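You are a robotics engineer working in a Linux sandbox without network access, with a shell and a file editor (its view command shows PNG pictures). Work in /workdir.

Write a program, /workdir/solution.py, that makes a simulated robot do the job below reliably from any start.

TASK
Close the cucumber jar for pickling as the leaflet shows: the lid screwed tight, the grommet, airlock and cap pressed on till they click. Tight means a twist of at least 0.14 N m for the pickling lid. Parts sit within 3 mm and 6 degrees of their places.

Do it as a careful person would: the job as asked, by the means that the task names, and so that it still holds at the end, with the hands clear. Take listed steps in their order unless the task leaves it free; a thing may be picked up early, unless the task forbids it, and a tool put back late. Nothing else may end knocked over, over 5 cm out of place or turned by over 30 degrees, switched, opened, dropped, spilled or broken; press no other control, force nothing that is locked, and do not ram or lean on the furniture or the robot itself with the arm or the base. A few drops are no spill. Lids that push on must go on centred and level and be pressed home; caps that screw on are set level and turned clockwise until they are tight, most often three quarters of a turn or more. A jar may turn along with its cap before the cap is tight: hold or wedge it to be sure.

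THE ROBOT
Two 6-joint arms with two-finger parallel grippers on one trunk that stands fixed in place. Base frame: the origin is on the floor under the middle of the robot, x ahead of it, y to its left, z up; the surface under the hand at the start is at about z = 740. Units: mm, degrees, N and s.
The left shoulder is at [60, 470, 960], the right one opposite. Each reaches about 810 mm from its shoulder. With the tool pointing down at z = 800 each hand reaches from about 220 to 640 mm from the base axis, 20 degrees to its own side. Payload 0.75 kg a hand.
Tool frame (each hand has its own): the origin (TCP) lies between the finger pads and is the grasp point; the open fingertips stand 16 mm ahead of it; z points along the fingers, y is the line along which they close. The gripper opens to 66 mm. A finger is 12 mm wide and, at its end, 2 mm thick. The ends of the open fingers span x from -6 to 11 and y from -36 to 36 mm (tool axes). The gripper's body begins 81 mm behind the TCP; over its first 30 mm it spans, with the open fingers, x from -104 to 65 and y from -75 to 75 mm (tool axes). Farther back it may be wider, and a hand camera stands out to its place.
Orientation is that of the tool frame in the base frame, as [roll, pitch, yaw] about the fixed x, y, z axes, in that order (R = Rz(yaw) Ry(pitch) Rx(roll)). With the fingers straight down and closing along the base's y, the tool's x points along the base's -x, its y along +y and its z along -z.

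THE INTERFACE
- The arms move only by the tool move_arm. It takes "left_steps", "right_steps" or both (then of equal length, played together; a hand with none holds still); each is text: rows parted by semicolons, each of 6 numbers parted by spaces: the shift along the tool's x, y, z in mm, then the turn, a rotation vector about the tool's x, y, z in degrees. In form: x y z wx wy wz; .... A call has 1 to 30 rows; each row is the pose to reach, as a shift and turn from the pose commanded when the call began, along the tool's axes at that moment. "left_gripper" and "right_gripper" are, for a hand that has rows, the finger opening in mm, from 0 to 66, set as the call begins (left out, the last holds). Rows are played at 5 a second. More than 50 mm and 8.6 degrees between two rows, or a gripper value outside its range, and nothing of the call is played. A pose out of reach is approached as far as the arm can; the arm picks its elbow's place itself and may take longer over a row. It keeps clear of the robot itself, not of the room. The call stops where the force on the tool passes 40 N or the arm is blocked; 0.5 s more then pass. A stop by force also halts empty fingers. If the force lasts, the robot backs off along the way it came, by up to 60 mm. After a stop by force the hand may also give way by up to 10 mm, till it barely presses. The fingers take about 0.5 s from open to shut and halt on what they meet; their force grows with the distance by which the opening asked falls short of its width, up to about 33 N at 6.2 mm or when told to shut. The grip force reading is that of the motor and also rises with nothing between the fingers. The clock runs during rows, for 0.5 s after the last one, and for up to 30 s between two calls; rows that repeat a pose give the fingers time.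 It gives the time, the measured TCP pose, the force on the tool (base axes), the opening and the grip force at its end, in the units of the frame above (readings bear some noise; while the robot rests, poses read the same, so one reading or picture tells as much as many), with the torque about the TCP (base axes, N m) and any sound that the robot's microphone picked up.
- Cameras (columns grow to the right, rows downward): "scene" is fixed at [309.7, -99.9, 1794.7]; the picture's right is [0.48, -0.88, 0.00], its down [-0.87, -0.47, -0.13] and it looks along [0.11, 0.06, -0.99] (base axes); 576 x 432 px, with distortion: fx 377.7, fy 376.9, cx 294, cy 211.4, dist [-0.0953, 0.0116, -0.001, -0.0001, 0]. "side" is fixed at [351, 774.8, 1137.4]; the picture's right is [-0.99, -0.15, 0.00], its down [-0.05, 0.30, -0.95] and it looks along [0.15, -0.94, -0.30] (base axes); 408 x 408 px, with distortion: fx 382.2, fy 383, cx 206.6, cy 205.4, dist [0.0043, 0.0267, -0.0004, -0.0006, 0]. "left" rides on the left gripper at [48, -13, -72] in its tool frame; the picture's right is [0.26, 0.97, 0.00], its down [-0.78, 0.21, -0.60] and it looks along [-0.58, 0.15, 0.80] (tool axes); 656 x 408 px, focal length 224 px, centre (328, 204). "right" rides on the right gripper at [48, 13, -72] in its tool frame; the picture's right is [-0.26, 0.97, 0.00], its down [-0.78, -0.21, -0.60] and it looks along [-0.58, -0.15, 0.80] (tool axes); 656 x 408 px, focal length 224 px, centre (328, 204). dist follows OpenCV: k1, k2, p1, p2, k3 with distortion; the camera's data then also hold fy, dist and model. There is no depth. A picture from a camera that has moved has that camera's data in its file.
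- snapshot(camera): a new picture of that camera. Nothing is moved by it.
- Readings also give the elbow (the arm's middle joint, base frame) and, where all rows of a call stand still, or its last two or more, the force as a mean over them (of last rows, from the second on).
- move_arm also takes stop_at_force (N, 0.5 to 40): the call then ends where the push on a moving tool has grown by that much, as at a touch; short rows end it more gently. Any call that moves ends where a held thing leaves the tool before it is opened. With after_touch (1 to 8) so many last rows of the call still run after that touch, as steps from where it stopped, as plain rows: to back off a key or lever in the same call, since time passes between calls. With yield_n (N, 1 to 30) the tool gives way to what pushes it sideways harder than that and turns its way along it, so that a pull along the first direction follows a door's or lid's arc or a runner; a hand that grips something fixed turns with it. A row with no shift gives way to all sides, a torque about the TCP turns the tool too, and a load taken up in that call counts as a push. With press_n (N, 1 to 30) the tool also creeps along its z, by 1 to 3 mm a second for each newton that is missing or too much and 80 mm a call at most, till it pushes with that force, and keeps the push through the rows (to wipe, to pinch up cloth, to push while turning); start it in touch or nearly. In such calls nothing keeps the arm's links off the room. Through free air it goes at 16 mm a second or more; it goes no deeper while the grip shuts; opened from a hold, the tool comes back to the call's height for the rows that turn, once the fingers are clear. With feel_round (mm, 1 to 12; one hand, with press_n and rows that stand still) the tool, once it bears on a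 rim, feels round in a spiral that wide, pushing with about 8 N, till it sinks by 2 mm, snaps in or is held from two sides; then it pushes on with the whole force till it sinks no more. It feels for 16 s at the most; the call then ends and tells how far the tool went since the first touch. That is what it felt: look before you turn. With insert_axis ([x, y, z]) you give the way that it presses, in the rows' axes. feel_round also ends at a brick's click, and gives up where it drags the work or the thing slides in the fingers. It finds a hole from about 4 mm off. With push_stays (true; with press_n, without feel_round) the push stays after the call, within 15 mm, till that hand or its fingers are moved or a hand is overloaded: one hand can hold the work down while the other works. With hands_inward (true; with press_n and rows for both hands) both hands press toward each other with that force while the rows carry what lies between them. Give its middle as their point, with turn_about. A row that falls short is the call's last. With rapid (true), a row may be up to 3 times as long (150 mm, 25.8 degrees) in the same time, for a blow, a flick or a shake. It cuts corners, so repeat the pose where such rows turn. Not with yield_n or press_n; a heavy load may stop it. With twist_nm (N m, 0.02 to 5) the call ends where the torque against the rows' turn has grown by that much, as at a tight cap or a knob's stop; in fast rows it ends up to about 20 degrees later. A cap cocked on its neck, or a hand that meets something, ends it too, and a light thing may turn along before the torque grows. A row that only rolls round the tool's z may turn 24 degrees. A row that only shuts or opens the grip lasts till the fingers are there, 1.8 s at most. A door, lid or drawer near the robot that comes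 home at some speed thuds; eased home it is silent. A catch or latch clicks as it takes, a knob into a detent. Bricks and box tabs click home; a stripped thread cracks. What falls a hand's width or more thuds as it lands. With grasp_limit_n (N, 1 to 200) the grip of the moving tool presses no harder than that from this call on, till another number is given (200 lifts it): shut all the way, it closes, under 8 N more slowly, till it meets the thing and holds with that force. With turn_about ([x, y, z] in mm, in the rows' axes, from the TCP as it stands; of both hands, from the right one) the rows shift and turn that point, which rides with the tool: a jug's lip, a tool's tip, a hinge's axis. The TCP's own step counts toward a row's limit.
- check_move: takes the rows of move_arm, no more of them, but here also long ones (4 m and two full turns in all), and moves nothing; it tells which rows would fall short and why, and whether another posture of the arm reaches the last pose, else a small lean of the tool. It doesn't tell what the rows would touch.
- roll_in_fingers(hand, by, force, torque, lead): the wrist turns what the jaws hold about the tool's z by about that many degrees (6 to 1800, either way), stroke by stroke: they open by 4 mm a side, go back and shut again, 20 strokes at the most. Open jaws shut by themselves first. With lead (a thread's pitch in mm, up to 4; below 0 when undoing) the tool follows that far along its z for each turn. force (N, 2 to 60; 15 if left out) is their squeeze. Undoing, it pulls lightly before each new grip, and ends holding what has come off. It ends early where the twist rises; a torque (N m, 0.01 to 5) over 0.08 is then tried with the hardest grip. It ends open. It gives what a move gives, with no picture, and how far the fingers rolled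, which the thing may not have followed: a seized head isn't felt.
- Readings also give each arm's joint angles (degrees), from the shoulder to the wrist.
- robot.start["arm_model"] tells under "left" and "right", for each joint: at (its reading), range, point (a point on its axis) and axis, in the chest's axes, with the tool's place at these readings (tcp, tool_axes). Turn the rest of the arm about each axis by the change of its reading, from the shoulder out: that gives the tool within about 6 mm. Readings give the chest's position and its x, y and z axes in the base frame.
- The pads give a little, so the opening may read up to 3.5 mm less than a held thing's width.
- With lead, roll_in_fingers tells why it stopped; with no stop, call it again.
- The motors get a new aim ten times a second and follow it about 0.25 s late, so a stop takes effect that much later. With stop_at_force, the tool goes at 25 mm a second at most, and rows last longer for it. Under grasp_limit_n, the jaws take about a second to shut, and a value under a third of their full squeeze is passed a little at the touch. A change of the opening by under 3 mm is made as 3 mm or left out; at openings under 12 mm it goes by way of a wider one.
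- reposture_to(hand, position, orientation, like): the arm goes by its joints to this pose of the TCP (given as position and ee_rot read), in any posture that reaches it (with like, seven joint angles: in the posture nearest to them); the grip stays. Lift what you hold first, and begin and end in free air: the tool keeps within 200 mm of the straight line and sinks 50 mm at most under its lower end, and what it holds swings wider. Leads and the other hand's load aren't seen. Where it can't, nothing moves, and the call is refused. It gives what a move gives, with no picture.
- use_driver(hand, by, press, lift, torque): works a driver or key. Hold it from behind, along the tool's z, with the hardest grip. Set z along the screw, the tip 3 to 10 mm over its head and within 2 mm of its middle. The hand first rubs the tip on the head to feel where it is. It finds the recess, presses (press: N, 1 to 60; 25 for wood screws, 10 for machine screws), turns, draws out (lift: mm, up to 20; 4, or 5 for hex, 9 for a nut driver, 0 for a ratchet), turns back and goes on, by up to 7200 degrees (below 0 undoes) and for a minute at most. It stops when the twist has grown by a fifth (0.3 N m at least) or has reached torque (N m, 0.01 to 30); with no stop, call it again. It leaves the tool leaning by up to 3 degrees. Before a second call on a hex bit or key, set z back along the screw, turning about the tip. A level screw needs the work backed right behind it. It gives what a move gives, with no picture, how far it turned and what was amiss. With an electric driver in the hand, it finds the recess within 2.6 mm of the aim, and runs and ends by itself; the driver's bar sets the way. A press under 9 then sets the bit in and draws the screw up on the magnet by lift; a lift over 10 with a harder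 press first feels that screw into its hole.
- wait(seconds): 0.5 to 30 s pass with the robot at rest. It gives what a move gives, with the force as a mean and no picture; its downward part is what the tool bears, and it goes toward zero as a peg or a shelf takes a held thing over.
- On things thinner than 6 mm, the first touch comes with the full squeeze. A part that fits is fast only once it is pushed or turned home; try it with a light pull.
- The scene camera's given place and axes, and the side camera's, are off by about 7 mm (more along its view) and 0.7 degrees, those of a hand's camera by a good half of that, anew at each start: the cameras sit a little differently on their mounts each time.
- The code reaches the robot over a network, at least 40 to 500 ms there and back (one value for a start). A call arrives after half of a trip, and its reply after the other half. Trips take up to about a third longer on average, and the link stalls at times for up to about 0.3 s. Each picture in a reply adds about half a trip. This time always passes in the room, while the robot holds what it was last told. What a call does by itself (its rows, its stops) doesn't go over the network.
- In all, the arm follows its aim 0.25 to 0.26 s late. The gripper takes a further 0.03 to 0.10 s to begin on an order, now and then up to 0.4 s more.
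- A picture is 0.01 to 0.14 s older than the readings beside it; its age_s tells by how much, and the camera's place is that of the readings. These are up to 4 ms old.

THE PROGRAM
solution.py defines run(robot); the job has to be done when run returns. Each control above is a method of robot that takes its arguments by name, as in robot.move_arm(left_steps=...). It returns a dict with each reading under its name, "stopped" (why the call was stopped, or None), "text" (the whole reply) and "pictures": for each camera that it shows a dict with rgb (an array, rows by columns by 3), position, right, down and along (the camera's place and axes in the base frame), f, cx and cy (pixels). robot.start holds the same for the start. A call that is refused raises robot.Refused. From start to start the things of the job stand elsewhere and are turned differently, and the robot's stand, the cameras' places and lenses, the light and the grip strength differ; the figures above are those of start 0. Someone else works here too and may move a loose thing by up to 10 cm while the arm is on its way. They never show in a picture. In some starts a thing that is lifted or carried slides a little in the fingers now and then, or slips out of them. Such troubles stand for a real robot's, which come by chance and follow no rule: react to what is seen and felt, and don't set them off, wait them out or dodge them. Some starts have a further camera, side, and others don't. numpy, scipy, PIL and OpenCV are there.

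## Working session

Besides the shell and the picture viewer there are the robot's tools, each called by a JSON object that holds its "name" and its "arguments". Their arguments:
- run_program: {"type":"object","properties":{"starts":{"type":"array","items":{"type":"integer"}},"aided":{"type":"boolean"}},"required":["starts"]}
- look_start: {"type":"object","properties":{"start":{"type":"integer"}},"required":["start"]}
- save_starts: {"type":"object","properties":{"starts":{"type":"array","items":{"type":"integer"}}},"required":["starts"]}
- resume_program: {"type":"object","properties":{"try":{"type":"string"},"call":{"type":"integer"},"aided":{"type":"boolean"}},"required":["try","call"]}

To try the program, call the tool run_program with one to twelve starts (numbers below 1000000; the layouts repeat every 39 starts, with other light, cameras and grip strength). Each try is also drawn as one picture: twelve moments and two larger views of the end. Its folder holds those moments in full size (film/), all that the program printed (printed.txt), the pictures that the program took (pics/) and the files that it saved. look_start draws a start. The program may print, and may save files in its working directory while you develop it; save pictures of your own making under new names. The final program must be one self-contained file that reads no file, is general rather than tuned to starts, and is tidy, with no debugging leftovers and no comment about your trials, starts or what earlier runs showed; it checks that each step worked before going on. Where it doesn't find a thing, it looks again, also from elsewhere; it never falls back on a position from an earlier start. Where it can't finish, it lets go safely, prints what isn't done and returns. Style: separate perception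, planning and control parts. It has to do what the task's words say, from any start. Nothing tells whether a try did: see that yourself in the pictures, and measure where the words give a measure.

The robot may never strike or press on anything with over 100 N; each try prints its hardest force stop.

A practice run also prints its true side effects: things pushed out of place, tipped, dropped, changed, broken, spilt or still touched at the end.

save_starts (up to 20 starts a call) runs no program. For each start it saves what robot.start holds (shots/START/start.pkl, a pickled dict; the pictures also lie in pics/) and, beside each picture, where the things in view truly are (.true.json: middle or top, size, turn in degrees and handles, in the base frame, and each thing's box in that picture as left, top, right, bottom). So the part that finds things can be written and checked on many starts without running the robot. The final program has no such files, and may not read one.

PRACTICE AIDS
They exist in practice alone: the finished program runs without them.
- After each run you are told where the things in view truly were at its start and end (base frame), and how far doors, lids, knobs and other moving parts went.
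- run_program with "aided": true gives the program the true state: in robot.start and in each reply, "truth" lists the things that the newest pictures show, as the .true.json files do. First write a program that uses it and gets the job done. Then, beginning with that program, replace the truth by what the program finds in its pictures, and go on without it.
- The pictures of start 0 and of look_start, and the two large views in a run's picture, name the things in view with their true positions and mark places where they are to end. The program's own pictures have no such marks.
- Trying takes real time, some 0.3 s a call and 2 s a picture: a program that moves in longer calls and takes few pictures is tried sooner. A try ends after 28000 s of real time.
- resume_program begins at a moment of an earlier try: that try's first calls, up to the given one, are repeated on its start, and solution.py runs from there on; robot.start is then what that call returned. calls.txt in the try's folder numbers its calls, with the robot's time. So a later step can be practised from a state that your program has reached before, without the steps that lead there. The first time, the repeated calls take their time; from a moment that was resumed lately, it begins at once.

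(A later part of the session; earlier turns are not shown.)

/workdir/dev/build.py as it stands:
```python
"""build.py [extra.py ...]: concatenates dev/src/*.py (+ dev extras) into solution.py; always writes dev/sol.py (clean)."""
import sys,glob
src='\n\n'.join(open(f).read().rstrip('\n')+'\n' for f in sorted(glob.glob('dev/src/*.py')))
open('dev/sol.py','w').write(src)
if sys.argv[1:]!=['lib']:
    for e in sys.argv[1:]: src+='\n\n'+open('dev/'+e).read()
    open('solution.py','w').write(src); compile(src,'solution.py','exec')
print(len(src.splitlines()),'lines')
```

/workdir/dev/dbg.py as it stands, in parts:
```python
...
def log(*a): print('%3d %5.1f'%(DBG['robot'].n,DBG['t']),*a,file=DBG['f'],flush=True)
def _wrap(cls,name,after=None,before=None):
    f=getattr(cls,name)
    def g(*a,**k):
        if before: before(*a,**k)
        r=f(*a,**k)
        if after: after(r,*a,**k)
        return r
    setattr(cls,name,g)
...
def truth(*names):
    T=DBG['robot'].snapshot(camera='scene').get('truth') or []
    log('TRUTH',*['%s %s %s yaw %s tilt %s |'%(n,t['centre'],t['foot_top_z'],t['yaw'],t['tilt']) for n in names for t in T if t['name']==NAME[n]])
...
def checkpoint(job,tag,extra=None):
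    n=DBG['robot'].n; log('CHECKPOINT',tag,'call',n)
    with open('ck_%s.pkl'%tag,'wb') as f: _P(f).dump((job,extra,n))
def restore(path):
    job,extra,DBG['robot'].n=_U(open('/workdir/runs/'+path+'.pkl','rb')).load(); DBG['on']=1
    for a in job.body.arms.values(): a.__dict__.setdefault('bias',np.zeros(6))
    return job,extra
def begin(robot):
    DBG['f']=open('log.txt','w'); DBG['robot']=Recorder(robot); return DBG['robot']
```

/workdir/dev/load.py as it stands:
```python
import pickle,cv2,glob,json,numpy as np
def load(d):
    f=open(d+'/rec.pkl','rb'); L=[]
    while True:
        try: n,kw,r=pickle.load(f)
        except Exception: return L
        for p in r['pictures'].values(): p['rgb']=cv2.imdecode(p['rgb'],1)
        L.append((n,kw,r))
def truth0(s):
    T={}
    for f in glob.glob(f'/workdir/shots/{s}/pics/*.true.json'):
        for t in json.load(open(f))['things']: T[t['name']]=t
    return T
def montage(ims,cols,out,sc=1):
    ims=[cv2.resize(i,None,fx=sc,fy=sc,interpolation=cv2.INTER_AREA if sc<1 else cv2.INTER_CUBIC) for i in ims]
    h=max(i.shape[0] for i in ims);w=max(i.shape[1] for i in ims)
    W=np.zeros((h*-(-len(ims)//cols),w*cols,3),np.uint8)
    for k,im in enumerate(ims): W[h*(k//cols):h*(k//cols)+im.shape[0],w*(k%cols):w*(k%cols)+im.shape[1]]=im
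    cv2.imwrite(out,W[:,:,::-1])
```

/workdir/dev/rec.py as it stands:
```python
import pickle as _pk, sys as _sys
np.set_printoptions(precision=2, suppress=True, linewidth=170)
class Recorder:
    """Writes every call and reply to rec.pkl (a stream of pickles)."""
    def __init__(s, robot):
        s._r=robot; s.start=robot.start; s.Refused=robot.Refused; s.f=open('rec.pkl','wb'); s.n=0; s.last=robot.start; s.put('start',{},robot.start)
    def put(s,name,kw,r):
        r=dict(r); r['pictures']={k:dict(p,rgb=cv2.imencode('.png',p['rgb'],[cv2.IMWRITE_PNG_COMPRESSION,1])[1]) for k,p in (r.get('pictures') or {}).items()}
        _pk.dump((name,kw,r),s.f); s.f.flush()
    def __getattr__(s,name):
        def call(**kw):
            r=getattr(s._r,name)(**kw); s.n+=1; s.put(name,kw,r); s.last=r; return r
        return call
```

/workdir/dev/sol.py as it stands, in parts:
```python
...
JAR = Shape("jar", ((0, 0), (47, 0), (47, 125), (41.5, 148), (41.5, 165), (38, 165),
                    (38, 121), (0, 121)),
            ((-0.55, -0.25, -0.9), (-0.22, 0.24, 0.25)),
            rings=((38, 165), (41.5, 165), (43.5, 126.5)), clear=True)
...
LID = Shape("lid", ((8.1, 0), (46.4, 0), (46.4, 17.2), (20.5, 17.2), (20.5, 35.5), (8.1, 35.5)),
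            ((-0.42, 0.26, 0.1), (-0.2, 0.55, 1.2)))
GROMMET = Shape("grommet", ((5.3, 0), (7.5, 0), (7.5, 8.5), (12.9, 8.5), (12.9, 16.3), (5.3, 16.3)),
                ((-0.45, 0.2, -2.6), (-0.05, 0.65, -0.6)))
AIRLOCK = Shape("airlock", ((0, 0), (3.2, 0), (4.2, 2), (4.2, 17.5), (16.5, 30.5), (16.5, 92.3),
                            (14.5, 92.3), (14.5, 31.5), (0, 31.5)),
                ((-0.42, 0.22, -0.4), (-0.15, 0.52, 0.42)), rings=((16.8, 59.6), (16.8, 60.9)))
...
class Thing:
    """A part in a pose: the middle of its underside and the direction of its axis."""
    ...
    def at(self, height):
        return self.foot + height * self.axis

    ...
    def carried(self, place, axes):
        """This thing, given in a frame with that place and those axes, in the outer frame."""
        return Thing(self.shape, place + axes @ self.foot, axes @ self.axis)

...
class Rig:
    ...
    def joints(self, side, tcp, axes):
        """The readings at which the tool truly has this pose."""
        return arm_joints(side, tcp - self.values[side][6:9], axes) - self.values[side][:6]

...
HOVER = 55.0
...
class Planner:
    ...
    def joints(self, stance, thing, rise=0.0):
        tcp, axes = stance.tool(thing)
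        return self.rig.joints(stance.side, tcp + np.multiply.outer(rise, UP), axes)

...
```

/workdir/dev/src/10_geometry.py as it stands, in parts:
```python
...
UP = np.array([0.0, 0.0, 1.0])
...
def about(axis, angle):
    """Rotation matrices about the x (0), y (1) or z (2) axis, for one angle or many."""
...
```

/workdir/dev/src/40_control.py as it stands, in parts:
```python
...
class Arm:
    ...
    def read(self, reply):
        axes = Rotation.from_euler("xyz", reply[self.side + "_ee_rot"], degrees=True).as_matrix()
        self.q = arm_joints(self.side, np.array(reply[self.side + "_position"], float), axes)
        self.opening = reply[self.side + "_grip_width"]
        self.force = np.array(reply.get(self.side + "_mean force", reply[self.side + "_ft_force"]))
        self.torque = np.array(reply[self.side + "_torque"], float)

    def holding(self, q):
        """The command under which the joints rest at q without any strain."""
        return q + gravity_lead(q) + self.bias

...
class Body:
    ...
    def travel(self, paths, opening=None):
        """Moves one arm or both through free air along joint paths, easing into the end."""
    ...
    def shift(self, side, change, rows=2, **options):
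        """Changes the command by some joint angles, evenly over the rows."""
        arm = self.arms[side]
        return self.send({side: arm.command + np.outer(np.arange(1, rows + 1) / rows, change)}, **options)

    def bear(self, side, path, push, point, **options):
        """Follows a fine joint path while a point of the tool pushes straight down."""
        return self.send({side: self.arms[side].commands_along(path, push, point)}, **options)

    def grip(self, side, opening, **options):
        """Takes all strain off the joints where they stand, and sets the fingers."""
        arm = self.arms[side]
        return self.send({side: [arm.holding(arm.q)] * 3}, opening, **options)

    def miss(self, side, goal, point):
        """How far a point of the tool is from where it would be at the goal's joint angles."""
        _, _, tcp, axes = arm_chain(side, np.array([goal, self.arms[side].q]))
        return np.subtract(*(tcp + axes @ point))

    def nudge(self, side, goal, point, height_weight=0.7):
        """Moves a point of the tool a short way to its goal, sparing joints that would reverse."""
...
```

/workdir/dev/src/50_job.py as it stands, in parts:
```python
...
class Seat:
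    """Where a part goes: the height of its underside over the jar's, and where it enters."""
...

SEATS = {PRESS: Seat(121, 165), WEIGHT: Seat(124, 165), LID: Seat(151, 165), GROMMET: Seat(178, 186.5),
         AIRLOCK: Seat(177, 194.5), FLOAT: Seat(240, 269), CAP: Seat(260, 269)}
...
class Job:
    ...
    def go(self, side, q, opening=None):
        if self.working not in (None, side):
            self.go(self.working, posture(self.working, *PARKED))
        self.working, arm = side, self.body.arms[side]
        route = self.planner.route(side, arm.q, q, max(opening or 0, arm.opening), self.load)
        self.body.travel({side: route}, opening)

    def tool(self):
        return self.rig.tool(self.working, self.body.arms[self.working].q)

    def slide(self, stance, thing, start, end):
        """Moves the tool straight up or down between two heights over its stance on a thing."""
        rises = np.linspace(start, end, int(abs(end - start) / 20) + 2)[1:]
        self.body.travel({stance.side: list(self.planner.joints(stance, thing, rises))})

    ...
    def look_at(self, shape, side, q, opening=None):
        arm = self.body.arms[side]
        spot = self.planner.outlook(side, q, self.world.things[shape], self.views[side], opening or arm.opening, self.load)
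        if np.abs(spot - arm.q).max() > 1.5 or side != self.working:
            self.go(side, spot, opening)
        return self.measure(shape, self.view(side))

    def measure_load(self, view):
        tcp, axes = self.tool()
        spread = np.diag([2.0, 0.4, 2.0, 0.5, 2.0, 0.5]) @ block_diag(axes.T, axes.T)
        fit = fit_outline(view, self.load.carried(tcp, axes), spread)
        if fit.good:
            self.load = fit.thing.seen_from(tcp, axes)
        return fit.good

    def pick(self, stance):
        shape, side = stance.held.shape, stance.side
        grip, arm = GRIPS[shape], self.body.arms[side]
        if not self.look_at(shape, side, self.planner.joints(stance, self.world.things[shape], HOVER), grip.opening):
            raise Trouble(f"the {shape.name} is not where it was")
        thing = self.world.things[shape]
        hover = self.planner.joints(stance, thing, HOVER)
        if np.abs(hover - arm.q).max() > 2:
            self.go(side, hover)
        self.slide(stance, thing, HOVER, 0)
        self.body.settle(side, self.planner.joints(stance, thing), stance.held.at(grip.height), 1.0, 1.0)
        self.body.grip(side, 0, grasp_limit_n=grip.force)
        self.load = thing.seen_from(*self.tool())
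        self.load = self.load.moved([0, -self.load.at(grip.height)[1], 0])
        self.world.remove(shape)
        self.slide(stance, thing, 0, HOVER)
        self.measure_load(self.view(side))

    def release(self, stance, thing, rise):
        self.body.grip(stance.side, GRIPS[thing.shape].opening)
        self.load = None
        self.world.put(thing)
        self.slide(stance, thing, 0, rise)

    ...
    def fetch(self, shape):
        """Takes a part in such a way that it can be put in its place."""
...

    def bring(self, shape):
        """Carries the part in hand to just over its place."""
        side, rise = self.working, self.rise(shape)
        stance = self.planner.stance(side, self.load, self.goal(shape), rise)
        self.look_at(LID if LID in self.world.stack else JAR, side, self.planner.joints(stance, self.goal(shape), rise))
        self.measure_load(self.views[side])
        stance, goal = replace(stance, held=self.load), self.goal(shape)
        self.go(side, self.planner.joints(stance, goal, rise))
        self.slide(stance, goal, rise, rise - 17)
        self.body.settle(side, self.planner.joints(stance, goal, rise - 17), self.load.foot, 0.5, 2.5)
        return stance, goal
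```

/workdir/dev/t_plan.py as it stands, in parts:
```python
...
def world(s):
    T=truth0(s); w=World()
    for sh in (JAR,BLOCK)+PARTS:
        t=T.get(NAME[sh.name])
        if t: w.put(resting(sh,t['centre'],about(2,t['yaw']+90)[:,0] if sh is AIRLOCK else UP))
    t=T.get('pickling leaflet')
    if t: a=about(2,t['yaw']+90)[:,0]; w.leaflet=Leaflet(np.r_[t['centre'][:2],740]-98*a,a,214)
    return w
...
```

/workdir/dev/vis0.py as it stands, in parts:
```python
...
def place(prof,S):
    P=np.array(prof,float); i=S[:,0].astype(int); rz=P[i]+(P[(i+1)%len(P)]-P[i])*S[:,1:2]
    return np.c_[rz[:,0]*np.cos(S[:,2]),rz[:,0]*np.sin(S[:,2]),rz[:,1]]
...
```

```bash
cd /workdir; cat runs/017_start16/log.txt | cut -c1-230; cat runs/017_start16/printed.txt | tail
```

```text
105 176.4   mv r 3 p [239.9 -12.3 976.2] lead [ 1.6  1.1 10.3] F [ 0.2 -0.1 -2. ] [ 0.01 -0.03  0.  ] g 40.3 29.0  
106 178.0   mv r 3 p [240.2 -12.6 961.3] lead [ 0.3 -1.2 -9.5] F [0.4 0.1 0.3] [-0.02  0.02  0.1 ] g 40.3 29.0  
106 178.0    foot [-0.3 -0.3 27.7] [-0. -0.  1.]
107 179.5   mv r 2 p [240.2 -12.8 952.5] lead [ 0.7 -0.7 -5.6] F [-1.2 -1.5  0.5] [0.04 0.03 0.04] g 40.3 28.8  
107 179.5    foot [-0.5 -1.1 19. ] [0.   0.01 1.  ]
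108 181.0   mv r 2 p [239.9 -13.4 950.7] lead [ 1.4  0.8 -3.7] F [-1.1 -2.2  0.3] [-0.05  0.04 -0.08] g 40.3 29.3  
108 181.0    foot [-0.9 -1.9 17.2] [0.01 0.01 1.  ]
109 182.4   mv r 2 p [240.6 -11.  951.1] lead [ 1.3  0.  -4. ] F [ 0.   0.4 -0.5] [-0.03  0.03 -0.05] g 40.3 29.0  
109 182.4    foot [ 0.1  1.  17.5] [0. 0. 1.]
110 183.9   mv r 2 p [240.3 -11.6 950.9] lead [ 1.4 -0.6 -3.9] F [-0.6 -1.4  0.3] [ 0.07 -0.06 -0.01] g 40.3 29.1  
110 183.9    foot [-0.3  0.2 17.3] [0.   0.01 1.  ]
111 185.4   mv r 2 p [241.3  -9.9 950.9] lead [ 0.6 -2.2 -7.2] F [1.  0.6 0.2] [-0.02  0.03  0.01] g 40.3 28.8  
111 185.4    foot [ 0.9  2.3 17.3] [-0. -0.  1.]
112 186.8   mv r 2 p [240.2 -12.2 946.3] lead [ 0.7 -1.9 -6. ] F [0.1 1.4 1. ] [-0.06  0.   -0.02] g 40.3 29.0  
112 186.8    foot [-0.3 -0.4 12.7] [0.   0.01 1.  ]
113 188.4   mv r 2 p [240.2 -11.6 944.8] lead [ 1.  -2.4 -7.7] F [-0.2  0.4  0.9] [-0.04  0.07  0.  ] g 40.3 29.0  
113 188.4    foot [-0.2  0.4 11.2] [-0.  0.  1.]
114 189.9   mv r 2 p [239.9 -12.1 941.8] lead [ 1.5 -2.1 -8.1] F [0.3 0.  0.8] [-0.04  0.03 -0.01] g 40.3 29.2  
114 189.9    foot [-0.3 -0.   8.2] [-0.  0.  1.]
115 191.3   mv r 2 p [240.2 -11.9 938.8] lead [ 1.5 -2.1 -8.6] F [-1.3 -4.2  4.5] [ 0.04 -0.03 -0.02] g 40.3 28.9  
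115 191.3    foot [-0.1 -0.1  5.2] [-0.    0.01  1.  ]
116 192.9   mv r 2 p [240.3 -11.9 938.8] lead [  1.3  -2.3 -11.9] F [-2.5 -4.4 11. ] [-0.26  0.16 -0.04] g 40.3 28.9  
116 192.9    foot [-0.  -0.1  5.2] [-0.    0.01  1.  ]
117 192.9 TRUTH jar [238.0, -20.0, 823.0] [740.0, 905.0] yaw 137.0 tilt 0 | lid [238.0, -20.0, 917.0] [899.0, 935.0] yaw -84.0 tilt 0 |
118 196.2   mv r 7 p [242.3 -13.6 938.6] lead [-1.5 -0.3 -8.8] F [-1.4 -5.2  2.8] [0.33 0.15 0.04] g 40.3 29.3  
118 196.2    foot [-0.3 -0.1  4.4] [0.01 0.   1.  ]
119 196.2 TRUTH jar [238.0, -20.0, 823.0] [740.0, 905.0] yaw 137.0 tilt 0 | lid [238.0, -20.0, 916.0] [898.0, 934.0] yaw -134.0 tilt 0 |
120 199.4   mv r 7 p [242.5 -16.2 937.3] lead [-0.6 -0.5 -8. ] F [-1.3 -5.5  1.1] [ 0.45 -0.08  0.1 ] g 40.3 28.1  
120 199.4    foot [-0.1  0.4  3.2] [ 0.01 -0.01  1.  ]
121 199.4 TRUTH jar [238.0, -20.0, 823.0] [740.0, 905.0] yaw 137.0 tilt 0 | lid [238.0, -20.0, 915.0] [897.0, 933.0] yaw 176.0 tilt 0 |
122 202.7   mv r 7 p [240.3 -18.4 935.9] lead [ 0.3 -1.7 -9.7] F [-1.6 -6.5  3.3] [ 0.04 -0.11  0.09] g 40.3 28.5  
122 202.7    foot [ 0.3 -0.1  2.4] [ 0.   -0.01  1.  ]
123 202.7 TRUTH jar [238.0, -20.0, 823.0] [740.0, 905.0] yaw 137.0 tilt 0 | lid [238.0, -20.0, 914.0] [896.0, 932.0] yaw 127.0 tilt 0 |
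124 205.1   mv r 3 p [239.6 -17.4 935.2] lead [ 0.7 -1.   0.7] F [-0.91 -2.97 -1.03] [-0.02  0.02  0.02] g 56.2 0.1  
125 209.6   mv r 17 p [239.2 -11.4 934.1] lead [ 2.8 -3.6  4.5] F [1.  5.3 0.4] [-0.05  0.   -0.04] g 56.2 0.0  
126 214.0   mv r 17 p [233.1 -15.1 933.3] lead [ 4.2 -1.  -4.7] F [-1.8 -3.6  0.7] [ 0.06  0.   -0.03] g 56.2 0.0  
127 215.6   mv r 3 p [233.4 -14.6 933.6] lead [-0.3 -0.5 -0.3] F [1.16 3.15 1.27] [-0.53  0.29  0.05] g 39.2 29.3  
127 215.6    foot [-2.6 -0.2  1.4] [-0.01 -0.    1.  ]
128 215.6 TRUTH jar [238.0, -20.0, 823.0] [740.0, 905.0] yaw 137.0 tilt 0 | lid [238.0, -21.0, 914.0] [896.0, 932.0] yaw 126.0 tilt 0 |
129 219.2   mv r 9 p [238.   -9.4 933.2] lead [ -3.5  -3.2 -10.6] F [1.  1.2 9.3] [0.01 0.16 0.04] g 39.2 29.2  
129 219.2    foot [-0.6  2.   0.2] [-0.    0.02  1.  ]
130 219.2 TRUTH jar [238.0, -20.0, 823.0] [740.0, 905.0] yaw 137.0 tilt 0 | lid [238.0, -20.0, 913.0] [895.0, 931.0] yaw 66.0 tilt 0 |
131 222.9   mv r 9 p [243.9 -10.8 933.1] lead [ -2.4  -2.6 -11. ] F [ 0.1 -3.1  4.4] [0.22 0.09 0.05] g 39.2 28.9  
131 222.9    foot [ 1.5  1.5 -0.8] [0.02 0.02 1.  ]
132 222.9 TRUTH jar [238.0, -20.0, 823.0] [740.0, 905.0] yaw 137.0 tilt 0 | lid [238.0, -20.0, 912.0] [894.0, 930.0] yaw 6.0 tilt 0 |
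133 226.5   mv r 9 p [245.1 -16.8 932.3] lead [-0.7 -1.2 -9.2] F [-1.9 -5.4  2.9] [ 0.47 -0.11  0.11] g 39.2 29.5  
133 226.5    foot [ 1.9 -0.6 -1.8] [ 0.02 -0.01  1.  ]
134 226.5 TRUTH jar [238.0, -20.0, 823.0] [740.0, 905.0] yaw 137.0 tilt 0 | lid [238.0, -20.0, 911.0] [893.0, 929.0] yaw -54.0 tilt 0 |
135 230.1   mv r 9 p [240.8 -21.3 930.6] lead [ -0.7  -2.5 -10.3] F [ 1.  -1.8  3.9] [-0.03 -0.11  0.1 ] g 39.2 28.9  
135 230.1    foot [ 0.7 -2.2 -2.8] [ 0.01 -0.03  1.  ]
136 230.1 TRUTH jar [238.0, -20.0, 823.0] [740.0, 905.0] yaw 137.0 tilt 0 | lid [238.0, -20.0, 910.0] [892.0, 928.0] yaw -113.0 tilt 0 |
137 232.6   mv r 3 p [240.5 -22.4 927.5] lead [0.3 1.1 3.1] F [-0.19 -0.96 -0.98] [-0.04  0.05 -0.04] g 56.2 0.1  
138 237.0   mv r 17 p [243.3  -8.3 926.6] lead [ 2.  -3.1  3.4] F [0.7 6.1 0.7] [-0.04  0.   -0.04] g 56.2 0.1  
139 241.4   mv r 17 p [229.  -13.3 926.3] lead [ 3.4 -0.7 -4. ] F [-2.1 -4.9 -1.3] [ 0.04 -0.03 -0.04] g 56.2 0.1  
140 243.6   mv r 3 p [229.2 -12.9 926.3] lead [-0.2 -0.4 -0. ] F [-0.37 -1.04  0.03] [-0.18  0.16  0.02] g 39.6 29.4  
140 243.6    foot [-6.4  1.2 -6. ] [-0.02  0.    1.  ]
141 243.6 TRUTH jar [238.0, -20.0, 823.0] [740.0, 905.0] yaw 137.0 tilt 0 | lid [238.0, -20.0, 911.0] [893.0, 929.0] yaw -46.0 tilt 0 |
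142 247.2   mv r 9 p [236.6  -4.9 925.7] lead [ -2.4  -3.6 -11.2] F [ 1.1  0.5 10.7] [-0.14  0.15  0.07] g 39.2 29.0  
142 247.2    foot [-1.9  5.9 -7.2] [-0.01  0.03  1.  ]
143 247.2 TRUTH jar [238.0, -20.0, 823.0] [740.0, 905.0] yaw 137.0 tilt 0 | lid [238.0, -20.0, 910.0] [892.0, 928.0] yaw -106.0 tilt 0 |
144 250.9   mv r 9 p [246.8  -7.5 925.7] lead [ -1.8  -3.5 -11.8] F [ 0.  -2.6  5.1] [0.29 0.21 0.32] g 39.2 28.4  
144 250.9    foot [ 4.2  4.7 -8. ] [0.03 0.02 1.  ]
145 250.9 TRUTH jar [238.0, -20.0, 823.0] [740.0, 905.0] yaw 137.0 tilt 0 | lid [238.0, -20.0, 909.0] [891.0, 927.0] yaw -166.0 tilt 0 |
145 250.9 CHECKPOINT turned call 145
```

```bash
cd /workdir
ls -la --time-style=full-iso runs/017_start16 runs/017_start16/pics | awk '{print $7,$9}' | cut -c1-8,19- | grep -v json | head -50; ls -la --time-style=full-iso runs/012_start16 | awk '{print $7,$9}' | cut -c1-8,19- | sort
```

```text
 
 
19:17:57 .
19:13:32 ..
00:00:00 calls.txt
19:16:59 ck_turned.pkl
19:17:57 film
00:00:00 film.png
19:16:59 log.txt
19:16:59 pics
19:13:32 printed.txt
19:16:59 rec.pkl
19:13:32 solution.py
 
 
 
19:16:59 .
19:17:57 ..
00:00:00 144_scene.png
00:00:00 146_scene.png
00:00:00 148_scene.png
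00:00:00 150_scene.png
00:00:00 156_scene.png
00:00:00 158_scene.png
00:00:00 160_scene.png
00:00:00 162_scene.png
00:00:00 164_scene.png
00:00:00 170_scene.png
00:00:00 172_scene.png
00:00:00 174_scene.png
 
00:00:00 calls.txt
00:00:00 film.png
18:38:06 solution.py
18:38:07 printed.txt
18:39:03 ck_survey.pkl
18:39:21 p019.png
18:39:46 p028.png
18:39:57 p030.png
18:40:22 ck_press.pkl
18:41:06 p052.png
18:41:25 p056.png
18:41:41 p062.png
18:41:52 p064.png
18:42:04 ck_weight.pkl
18:43:02 p082.png
18:43:14 p086.png
18:43:30 p095.png
18:43:41 pics
18:43:42 p097.png
18:44:03 ck_lid.pkl
18:44:03 log.txt
18:44:03 rec.pkl
18:44:36 .
18:44:36 film
19:13:32 ..
```

```bash
cd /workdir && head -3 runs/017_start16/calls.txt | cut -c1-150; tail -3 runs/017_start16/calls.txt | cut -c1-150; wc -l runs/017_start16/calls.txt; tail -2 runs/012_start16/calls.txt | cut -c1-150; ls runs/012_start16/pics | grep png | tr '\n' ' '; for d in runs/011_*; do stat -c '%y %n' $d/solution.py $d/rec.pkl | cut -c12-19,36-; done
```

```text
1 2.4 s move_arm
2 2.9 s snapshot
3 3.7 s snapshot
143 247.8 s snapshot
144 250.9 s move_arm
145 251.4 s snapshot
145 runs/017_start16/calls.txt
103 173.4 s move_arm
104 174.8 s move_arm
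000_left.png 000_right.png 000_scene.png 000_side.png 002_left.png 003_right.png 006_left.png 007_right.png 009_left.png 010_right.png 013_left.png 014_right.png 017_left.png 018_right.png 021_scene.png 024_right.png 035_right.png 038_right.png 061_scene.png 064_right.png 065_scene.png 069_left.png 076_left.png 079_left.png 097_scene.png 100_left.png 101_scene.png 105_right.png 115_right.png 118_right.png 18:17:42 runs/011_start1/solution.py
18:18:14 runs/011_start1/rec.pkl
18:18:05 runs/011_start12/solution.py
18:18:31 runs/011_start12/rec.pkl
18:18:03 runs/011_start16/solution.py
18:18:42 runs/011_start16/rec.pkl
18:17:43 runs/011_start2/solution.py
18:18:11 runs/011_start2/rec.pkl
18:17:43 runs/011_start21/solution.py
18:18:13 runs/011_start21/rec.pkl
18:18:05 runs/011_start3/solution.py
18:18:41 runs/011_start3/rec.pkl
18:17:41 runs/011_start5/solution.py
18:18:08 runs/011_start5/rec.pkl
18:18:05 runs/011_start7/solution.py
18:18:30 runs/011_start7/rec.pkl
```

```bash
cd /workdir
python3 - <<'E'
s=open('/workdir/dev/src/50_job.py').read()
i=s.index("    def bring(self, shape):")
s=s[:i]+'''    def offset(self, goal):
        return self.load.carried(*self.tool()).foot - goal.foot

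    def step_to(self, stance, goal, height):
        """One short move of the held part toward a height over its goal."""
        self.body.nudge(stance.side, self.planner.joints(stance, goal, height), self.load.foot)
        return self.offset(goal)

    def bring(self, shape):
        """Carries the part in hand to just over its place."""
        side, rise = self.working, self.rise(shape)
        stance = self.planner.stance(side, self.load, self.goal(shape), rise)
        self.look_at(LID if LID in self.world.stack else JAR, side, self.planner.joints(stance, self.goal(shape), rise))
        self.measure_load(self.views[side])
        stance, goal = replace(stance, held=self.load), self.goal(shape)
        self.go(side, self.planner.joints(stance, goal, rise))
        self.slide(stance, goal, rise, rise - 14)
        return stance, goal

    def lower(self, stance, goal):
        """Lowers the held part in small steps until it bears on something."""
        arm, seat = self.body.arms[stance.side], SEATS[goal.shape]
        entry = seat.entry - seat.height
        offset, free = self.offset(goal), arm.force[2]
        for _ in range(25):
            height = offset[2]
            if entry + 1 < height < entry + 6 and np.hypot(*offset[:2]) > 1.2:
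                step = 0.5
            elif 9 < height < entry - 5:
                step = min(height - 4, 12)
            else:
                step = 3.5
            offset = self.step_to(stance, goal, height - step)
            if arm.force[2] > free + 3.5 or offset[2] < -6:
                break
            free = 0.6 * free + 0.4 * min(arm.force[2], free + 1)
        return offset
'''
s=s.replace("self.body.settle(side, self.planner.joints(stance, thing), stance.held.at(grip.height), 1.0, 1.0)\n","""goal, point = self.planner.joints(stance, thing), stance.held.at(grip.height)
        for _ in range(4):
            self.body.nudge(side, goal, point, 1.5)
            if np.linalg.norm(self.body.miss(side, goal, point)) < 1.5:
                break
""").replace("self.slide(stance, thing, HOVER, 0)","self.slide(stance, thing, HOVER, 5)")
s=s.replace("LID: Seat(151, 165)","LID: Seat(159, 165)")
open('/workdir/dev/src/50_job.py','w').write(s)
E
cat >> dev/dbg.py <<'E'
_wrap(Job,'step_to',lambda r,*a:log('    off',r.round(1)))
E
cat > dev/exp.py <<'E'
def shove(j,st,goal,pushes):
    side=st.side; a=j.body.arms[side]; q=a.q.copy()
    for p in pushes:
        r=j.body.bear(side,[q]*3,p,j.load.foot); log('    push',p,j.offset(goal).round(1))
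        if 'click' in r['text']: log(r['text'][-300:]); break
def run(robot):
    begin(robot); j,(st,goal)=restore('017_start16/ck_turned'); b=j.body; side=st.side; a=b.arms[side]
    def swing(by,push,rows,**k):
        tcp,ax=j.tool(); R=about(2,np.linspace(0,by,rows+1)[1:])
        path=list(j.rig.joints(side,goal.foot+R@(tcp-goal.foot),R@ax))
        return b.bear(side,path,push,j.load.at(28),**k)
    swing(-8,10,3); truth('jar','lid'); swing(-8,10,3); truth('jar','lid')
    b.grip(side,56); b.grip(side,0,grasp_limit_n=30)
    r=swing(-24,10,8,twist_nm=.25); truth('jar','lid'); b.shift(side,np.zeros(6),3)
    if r['stopped']: a.command=a.q.copy()
    b.grip(side,56); j.load=None
    j.world.put(Thing(LID,np.r_[goal.foot[:2],891])); j.world.stack.append(LID)
    tcp,ax=j.tool(); b.travel({side:[j.rig.joints(side,tcp+50*UP,ax)]}); j.look_at(LID,side,a.q); truth('jar','lid')
    for sh in (GROMMET,AIRLOCK):
        checkpoint(j,'pre'+sh.name)
        j.fetch(sh); st,goal=j.bring(sh); checkpoint(j,sh.name,(st,goal)); j.lower(st,goal); truth('lid',sh.name)
        shove(j,st,goal,[6,10,14,18,22,26,30]); truth('lid',sh.name); checkpoint(j,sh.name+'2',(st,goal))
        j.release(st,goal,j.rise(sh)+10); j.world.stack.append(sh); j.look_at(sh,st.side,j.body.arms[st.side].q); truth('jar','lid',sh.name)
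    checkpoint(j,'end')
E
python3 dev/build.py rec.py dbg.py exp.py
```

```text
1519 lines
```

{"name": "resume_program", "arguments": {"try": "017_start16", "call": 145, "aided": true}}

```text
start 16: the program crashed; ended at 325 s after 44 calls; force stops 0; side effects: pk lid is still touched; pk grommet is still touched; picture: runs/018_start16/film.png
truly, at the start (base frame, mm): cucumber jar middle [238.0, -20.0, 822.0], turned 137.0 degrees; pickle press middle [307.0, -182.0, 759.0], turned 17.0 degrees; pickling weight middle [377.0, 169.0, 757.0], turned 86.0 degrees; airlock float middle [513.0, -253.0, 761.0], turned -60.0 degrees; pickling lid middle [494.0, -98.0, 758.0], turned -114.0 degrees; grommet middle [203.0, -198.0, 748.0], turned 81.0 degrees; airlock middle [340.0, -434.0, 757.0], turned -130.0 degrees; airlock cap middle [366.0, -334.0, 746.0], turned 67.0 degrees; airlock block middle [400.0, -250.0, 754.0], turned -90.0 degrees; pickling leaflet middle [696.0, -96.0, 873.0], turned -89.0 degrees
truly, at the end (base frame, mm): cucumber jar middle [237.0, -23.0, 823.0], turned 128.0 degrees; pickle press middle [238.0, -24.0, 881.0], turned 29.0 degrees; pickling weight middle [239.0, -25.0, 883.0], turned 58.0 degrees; airlock float middle [513.0, -253.0, 761.0], turned -60.0 degrees; pickling lid middle [237.0, -23.0, 909.0], turned 177.0 degrees; grommet middle [236.0, -23.0, 929.0], turned -35.0 degrees; airlock middle [340.0, -434.0, 757.0], turned -130.0 degrees; airlock cap middle [366.0, -334.0, 746.0], turned 67.0 degrees; airlock block middle [400.0, -250.0, 754.0], turned -90.0 degrees; pinwheel middle [330.0, 806.0, 755.0], turned -100.0 degrees; pinwheel middle [250.0, 806.0, 755.0], turned 11.0 degrees
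Traceback (most recent call last):
  File "solution.py", line 1518, in run
    j.release(st,goal,j.rise(sh)+10); j.world.stack.append(sh); j.look_at(sh,st.side,j.body.arms[st.side].q); truth('jar','lid',sh.name)
    ~~~~~~~~~^^^^^^^^^^^^^^^^^^^^^^^
  File "solution.py", line 1351, in release
    self.body.grip(stance.side, GRIPS[thing.shape].opening)
    ~~~~~~~~~~~~~~^^^^^^^^^^^^^^^^^^^^^^^^^^^^^^^^^^^^^^^^^
  File "solution.py", line 1200, in grip
    return self.send({side: [arm.holding(arm.q)] * 3}, opening, **options)
           ~~~~~~~~~^^^^^^^^^^^^^^^^^^^^^^^^^^^^^^^^^^^^^^^^^^^^^^^^^^^^^^
  File "solution.py", line 1442, in g
    r=f(*a,**k)
  File "solution.py", line 1166, in send
    reply = self.robot.move_arm(**options)
  File "solution.py", line 1430, in call
    r=getattr(s._r,name)(**kw); s.n+=1; s.put(name,kw,r); s.last=r; return r
Refused: row 1 steps farther than a row can; nothing moved
```

```bash
cd /workdir; cat runs/018_start16/log.txt | cut -c1-260; cat runs/018_start16/printed.txt | tail
```

```text
146 253.3   mv r 3 p [247.9  -8.7 925.4] lead [ -2.9  -6.3 -20.4] F [ 0.3 -2.3 12.3] [0.18 0.17 0.33] g 39.2 28.8  
147 253.3 TRUTH jar [238.0, -20.0, 823.0] [740.0, 905.0] yaw 137.0 tilt 0 | lid [238.0, -20.0, 909.0] [891.0, 927.0] yaw -173.0 tilt 0 |
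148 255.8   mv r 3 p [250.3 -10.4 925.5] lead [ -4.4  -5.9 -20.7] F [ 2.4  0.1 10.4] [-0.13  0.05  0.28] g 38.5 25.7  
149 255.8 TRUTH jar [238.0, -21.0, 823.0] [740.0, 905.0] yaw 135.0 tilt 0 | lid [238.0, -21.0, 909.0] [891.0, 927.0] yaw -176.0 tilt 0 |
150 258.2   mv r 3 p [247.3  -9.2 926.4] lead [ 3.  -1.2 -0.9] F [-1.09 -2.04 -0.53] [ 0.04 -0.02 -0.02] g 56.2 0.1  
151 260.4   mv r 3 p [248.5  -9.8 926.5] lead [-1.2  0.6 -0.1] F [-0.13 -2.79 -0.1 ] [ 0.12 -0.07 -0.01] g 39.2 28.8  
152 264.5   mv r 8 p [255.3 -16.9 925.4] lead [ -8.3  -3.3 -19.2] F [-0.1  0.3  0.4] [0.19 0.04 0.14] g 35.9 29.4 {'twist_nm': 0.25} {'stopped': 'stopped in row 8 (right hand): the torque grew by the amount asked; the commanded pose is now the measured one', '
153 264.5 TRUTH jar [237.0, -23.0, 823.0] [740.0, 905.0] yaw 128.0 tilt 0 | lid [237.0, -23.0, 909.0] [891.0, 927.0] yaw 177.0 tilt 0 |
154 267.0   mv r 3 p [255.3 -17.  925.5] lead [ -8.3  -3.2 -19.3] F [0.32 0.61 0.74] [0.13 0.05 0.09] g 35.9 28.7  
155 268.6   mv r 3 p [256.  -15.7 927.7] lead [-0.7 -1.3 -2.2] F [ 0.47  0.47 -1.9 ] [-0.04  0.04 -0.01] g 55.9 0.1  
156 270.2   mv r 3 p [257.3 -13.5 986.5] lead [-0.6 -1.3 -0.8] F [-0.2  0.2 -1.9] [ 0.07 -0.02 -0.04] g 55.9 0.1  
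157 270.2     fit p157 lid 0.88/0.91/0.97 d [-1.8 -2.9 -0.1] 0.0 deg foot [232.5 -20.5 890.9] 
157 270.2     fit p157 lid 0.88/0.91/0.97 d [ 0. -0.  0.] 0.0 deg foot [232.5 -20.5 891. ] 
158 270.2 TRUTH jar [237.0, -23.0, 823.0] [740.0, 905.0] yaw 128.0 tilt 0 | lid [237.0, -23.0, 909.0] [891.0, 927.0] yaw 177.0 tilt 0 |
158 270.2 CHECKPOINT pregrommet call 158
158 270.2 PICK grommet right tilt 12 head 180 cost 2.5 [ 200.11 -196.36  748.15]
159 278.5   mv r 27 p [ 205.3 -190.4  826.4] lead [-0.9 -7.  -4.5] F [1.1 2.1 0.1] [-0.04  0.01 -0.05] g 37.7 0.1  
160 278.5     fit p160 grommet 0.93/1.00/0.97 d [-0.1  0.2 -0.8] 0.0 deg foot [ 200.  -196.2  739.2] 
160 278.5     fit p160 grommet 0.93/1.00/0.97 d [-0.1  0.  -0.2] 0.0 deg foot [ 199.9 -196.2  739. ] 
161 281.1   mv r 3 p [ 203.5 -194.1  773.9] lead [-2.9 -6.5 -7. ] F [-1.  -0.8  0.3] [-0.07  0.01 -0.02] g 37.7 0.1  
162 282.9   mv r 3 p [ 202.1 -197.2  764.9] lead [-1.7 -5.3 -4.3] F [-1.6 -0.8  1.4] [-0.06  0.06 -0.05] g 37.7 0.2  
163 284.4   mv r 2 p [ 203.8 -196.4  764.7] lead [-1.8 -6.1 -3.9] F [0.5 1.  0.3] [-0.05  0.02  0.04] g 37.7 0.1  
164 286.0   mv r 2 p [ 203.9 -198.   764.7] lead [-2.8 -5.3 -3.4] F [0.7 0.4 0.2] [ 0.01 -0.04  0.05] g 37.7 0.0  
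165 287.5   mv r 2 p [ 203.5 -197.8  764.9] lead [-2.9 -4.2 -3.6] F [0.  0.7 0.7] [-0.02 -0.03  0.04] g 37.7 0.0  
166 289.3   mv r 3 p [ 204.3 -196.3  764.7] lead [-0.8 -1.5  0.2] F [ 0.06  1.01 -0.02] [-0.01 -0.04 -0.02] g 18.1 11.1  
167 291.0   mv r 3 p [ 206.4 -197.2  822.2] lead [0.2 3.4 3.7] F [ 0.1 -1.7 -2.2] [ 0.07 -0.01  0.05] g 17.0 13.6  
168 291.0     fit p168 grommet 0.56/0.56/0.96 d [-1.4  0.7 -1.6] 1.7 deg foot [ 199.8 -195.2  795.1] 
168 291.0 held [-2.41 -0.57  0.67] [-0.19 -0.01 -0.98]
169 296.5   mv r 18 p [ 239.3  -24.  1005.8] lead [-3.5  4.7 -3.8] F [-0.2 -2.2  0.8] [-0.03  0.01  0.04] g 17.0 13.0  
170 296.5     fit p170 lid 0.83/0.89/0.96 d [-0.1 -0.3 -0. ] 0.0 deg foot [232.5 -20.8 890.9] 
170 296.5     fit p170 lid 0.83/0.89/0.96 d [ 0.  0. -0.] 0.0 deg foot [232.5 -20.8 890.9] 
170 296.5     fit p170 grommet 0.40/0.56/1.00 d [ 0.2  1.  -2.6] 2.0 deg foot [236.8 -23.7 973.9] BAD
171 299.1   mv r 3 p [238.8 -20.4 983.2] lead [-3.7  0.1 -5.6] F [-0.1 -1.1  0.2] [-0.02 -0.01  0.  ] g 17.0 13.4  
172 300.8   mv r 3 p [234.4 -20.5 964.4] lead [-1.8 -0.5 -8.6] F [0.6 0.8 1.1] [-0.07  0.02  0.01] g 21.1 24.3  
172 300.8 CHECKPOINT grommet call 172
173 302.7   mv r 2 p [234.  -21.  956.1] lead [-1.   0.2 -3.4] F [ 0.  -1.8  0.4] [-0.04  0.08  0.09] g 24.8 14.7  
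173 302.7     off [-1.  -1.3  8.9]
174 304.1   mv r 2 p [235.3 -17.2 957.1] lead [-1.7 -2.6 -7.7] F [0.8 0.6 0.9] [-0.06  0.03  0.02] g 24.8 15.2  
174 304.1     off [0.7 2.9 9.9]
175 305.5   mv r 2 p [234.2 -20.4 954.5] lead [-1.4 -2.3 -5.7] F [ 0.4 -1.4  0.2] [0.03 0.01 0.07] g 24.8 14.9  
175 305.5     off [-0.6 -0.7  7.3]
176 306.9   mv r 2 p [234.9 -18.4 952.9] lead [-1.6 -3.5 -7.3] F [0.2 0.5 2. ] [-0.04  0.05  0.04] g 24.8 15.4  
176 306.9     off [0.3 1.5 5.6]
177 308.3   mv r 2 p [235.5 -18.5 949. ] lead [-2.7 -5.  -6.9] F [2.9 3.8 2.8] [-0.02  0.    0.09] g 24.8 14.5  
177 308.3     off [1.3 1.5 1.7]
178 309.9   mv r 2 p [235.1 -19.  947.4] lead [-3.9 -6.  -8.8] F [3.2 4.4 2.4] [-0.03 -0.04 -0.01] g 24.8 14.8  
178 309.9     off [0.9 1.  0.1]
179 311.3   mv r 2 p [235.2 -19.  946.8] lead [ -4.8  -7.3 -11.5] F [3.8 4.5 9. ] [-0.03  0.01  0.01] g 24.8 15.0  
179 311.3     off [ 1.1  1.2 -0.5]
180 311.3 TRUTH lid [237.0, -23.0, 909.0] [891.0, 927.0] yaw 177.0 tilt 0 | grommet [236.0, -23.0, 929.0] [920.0, 937.0] yaw -31.0 tilt 1 |
181 313.9   mv r 3 p [235.4 -19.  946.8] lead [ -2.2  -4.8 -15.6] F [ 0.24 -0.26  8.63] [-0.02  0.08  0.02] g 24.8 14.8  
181 313.9     push 6 [ 1.3  1.2 -0.5]
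182 315.6   mv r 3 p [235.5 -18.9 945.4] lead [ -3.2  -7.  -19.8] F [ 0.6 -0.7 11.5] [0.06 0.07 0.  ] g 24.8 14.6  
182 315.6     push 10 [ 1.4  1.3 -1.9]
183 317.3   mv r 3 p [235.3 -19.1 944.7] lead [ -3.9  -9.  -24.7] F [ 1.5  1.5 16.2] [0.   0.12 0.01] g 24.4 13.8  
183 317.3     push 14 [ 1.2  1.  -2.6]
184 318.9   mv r 3 p [235.3 -19.1 944.5] lead [ -4.8 -11.2 -29.9] F [ 1.3  1.  17.8] [0.02 0.09 0.01] g 24.4 14.1  
184 318.9     push 18 [ 1.2  1.  -2.8]
185 320.5   mv r 3 p [235.3 -19.1 944.5] lead [ -5.8 -13.4 -35.4] F [ 1.7 -0.5 22.4] [0.17 0.13 0.01] g 24.4 14.0  
185 320.5     push 22 [ 1.1  1.  -2.8]
186 322.2   mv r 3 p [235.3 -19.1 944.5] lead [ -6.7 -15.8 -40.7] F [ 2.1 -0.5 28.7] [-0.02  0.3   0.03] g 24.4 13.8  
186 322.2     push 26 [ 1.1  1.  -2.8]
187 323.8   mv r 3 p [235.3 -19.1 944.5] lead [ -7.7 -18.1 -46.1] F [ 1.3 -0.5 31.8] [0.06 0.26 0.  ] g 24.4 13.0  
187 323.8     push 30 [ 1.1  1.  -2.8]
188 323.8 TRUTH lid [237.0, -23.0, 909.0] [891.0, 927.0] yaw 177.0 tilt 0 | grommet [236.0, -23.0, 929.0] [920.0, 937.0] yaw -35.0 tilt 1 |
188 323.8 CHECKPOINT grommet2 call 188
  File "solution.py", line 1166, in send
    reply = self.robot.move_arm(**options)
  File "solution.py", line 1430, in call
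    r=getattr(s._r,name)(**kw); s.n+=1; s.put(name,kw,r); s.last=r; return r
           ~~~~~~~~~~~~^^
Refused: row 1 steps farther than a row can; nothing moved
```

```bash
cd /workdir
python3 - <<'E'
import sys; sys.path.insert(0,'dev')
from load import *
ims=[cv2.imread('runs/018_start16/p%d.png'%n)[30:270,200:460,::-1] for n in (160,168,170)]
montage(ims,3,'/tmp/m.png',2)
E
```

```text
(no output)
```

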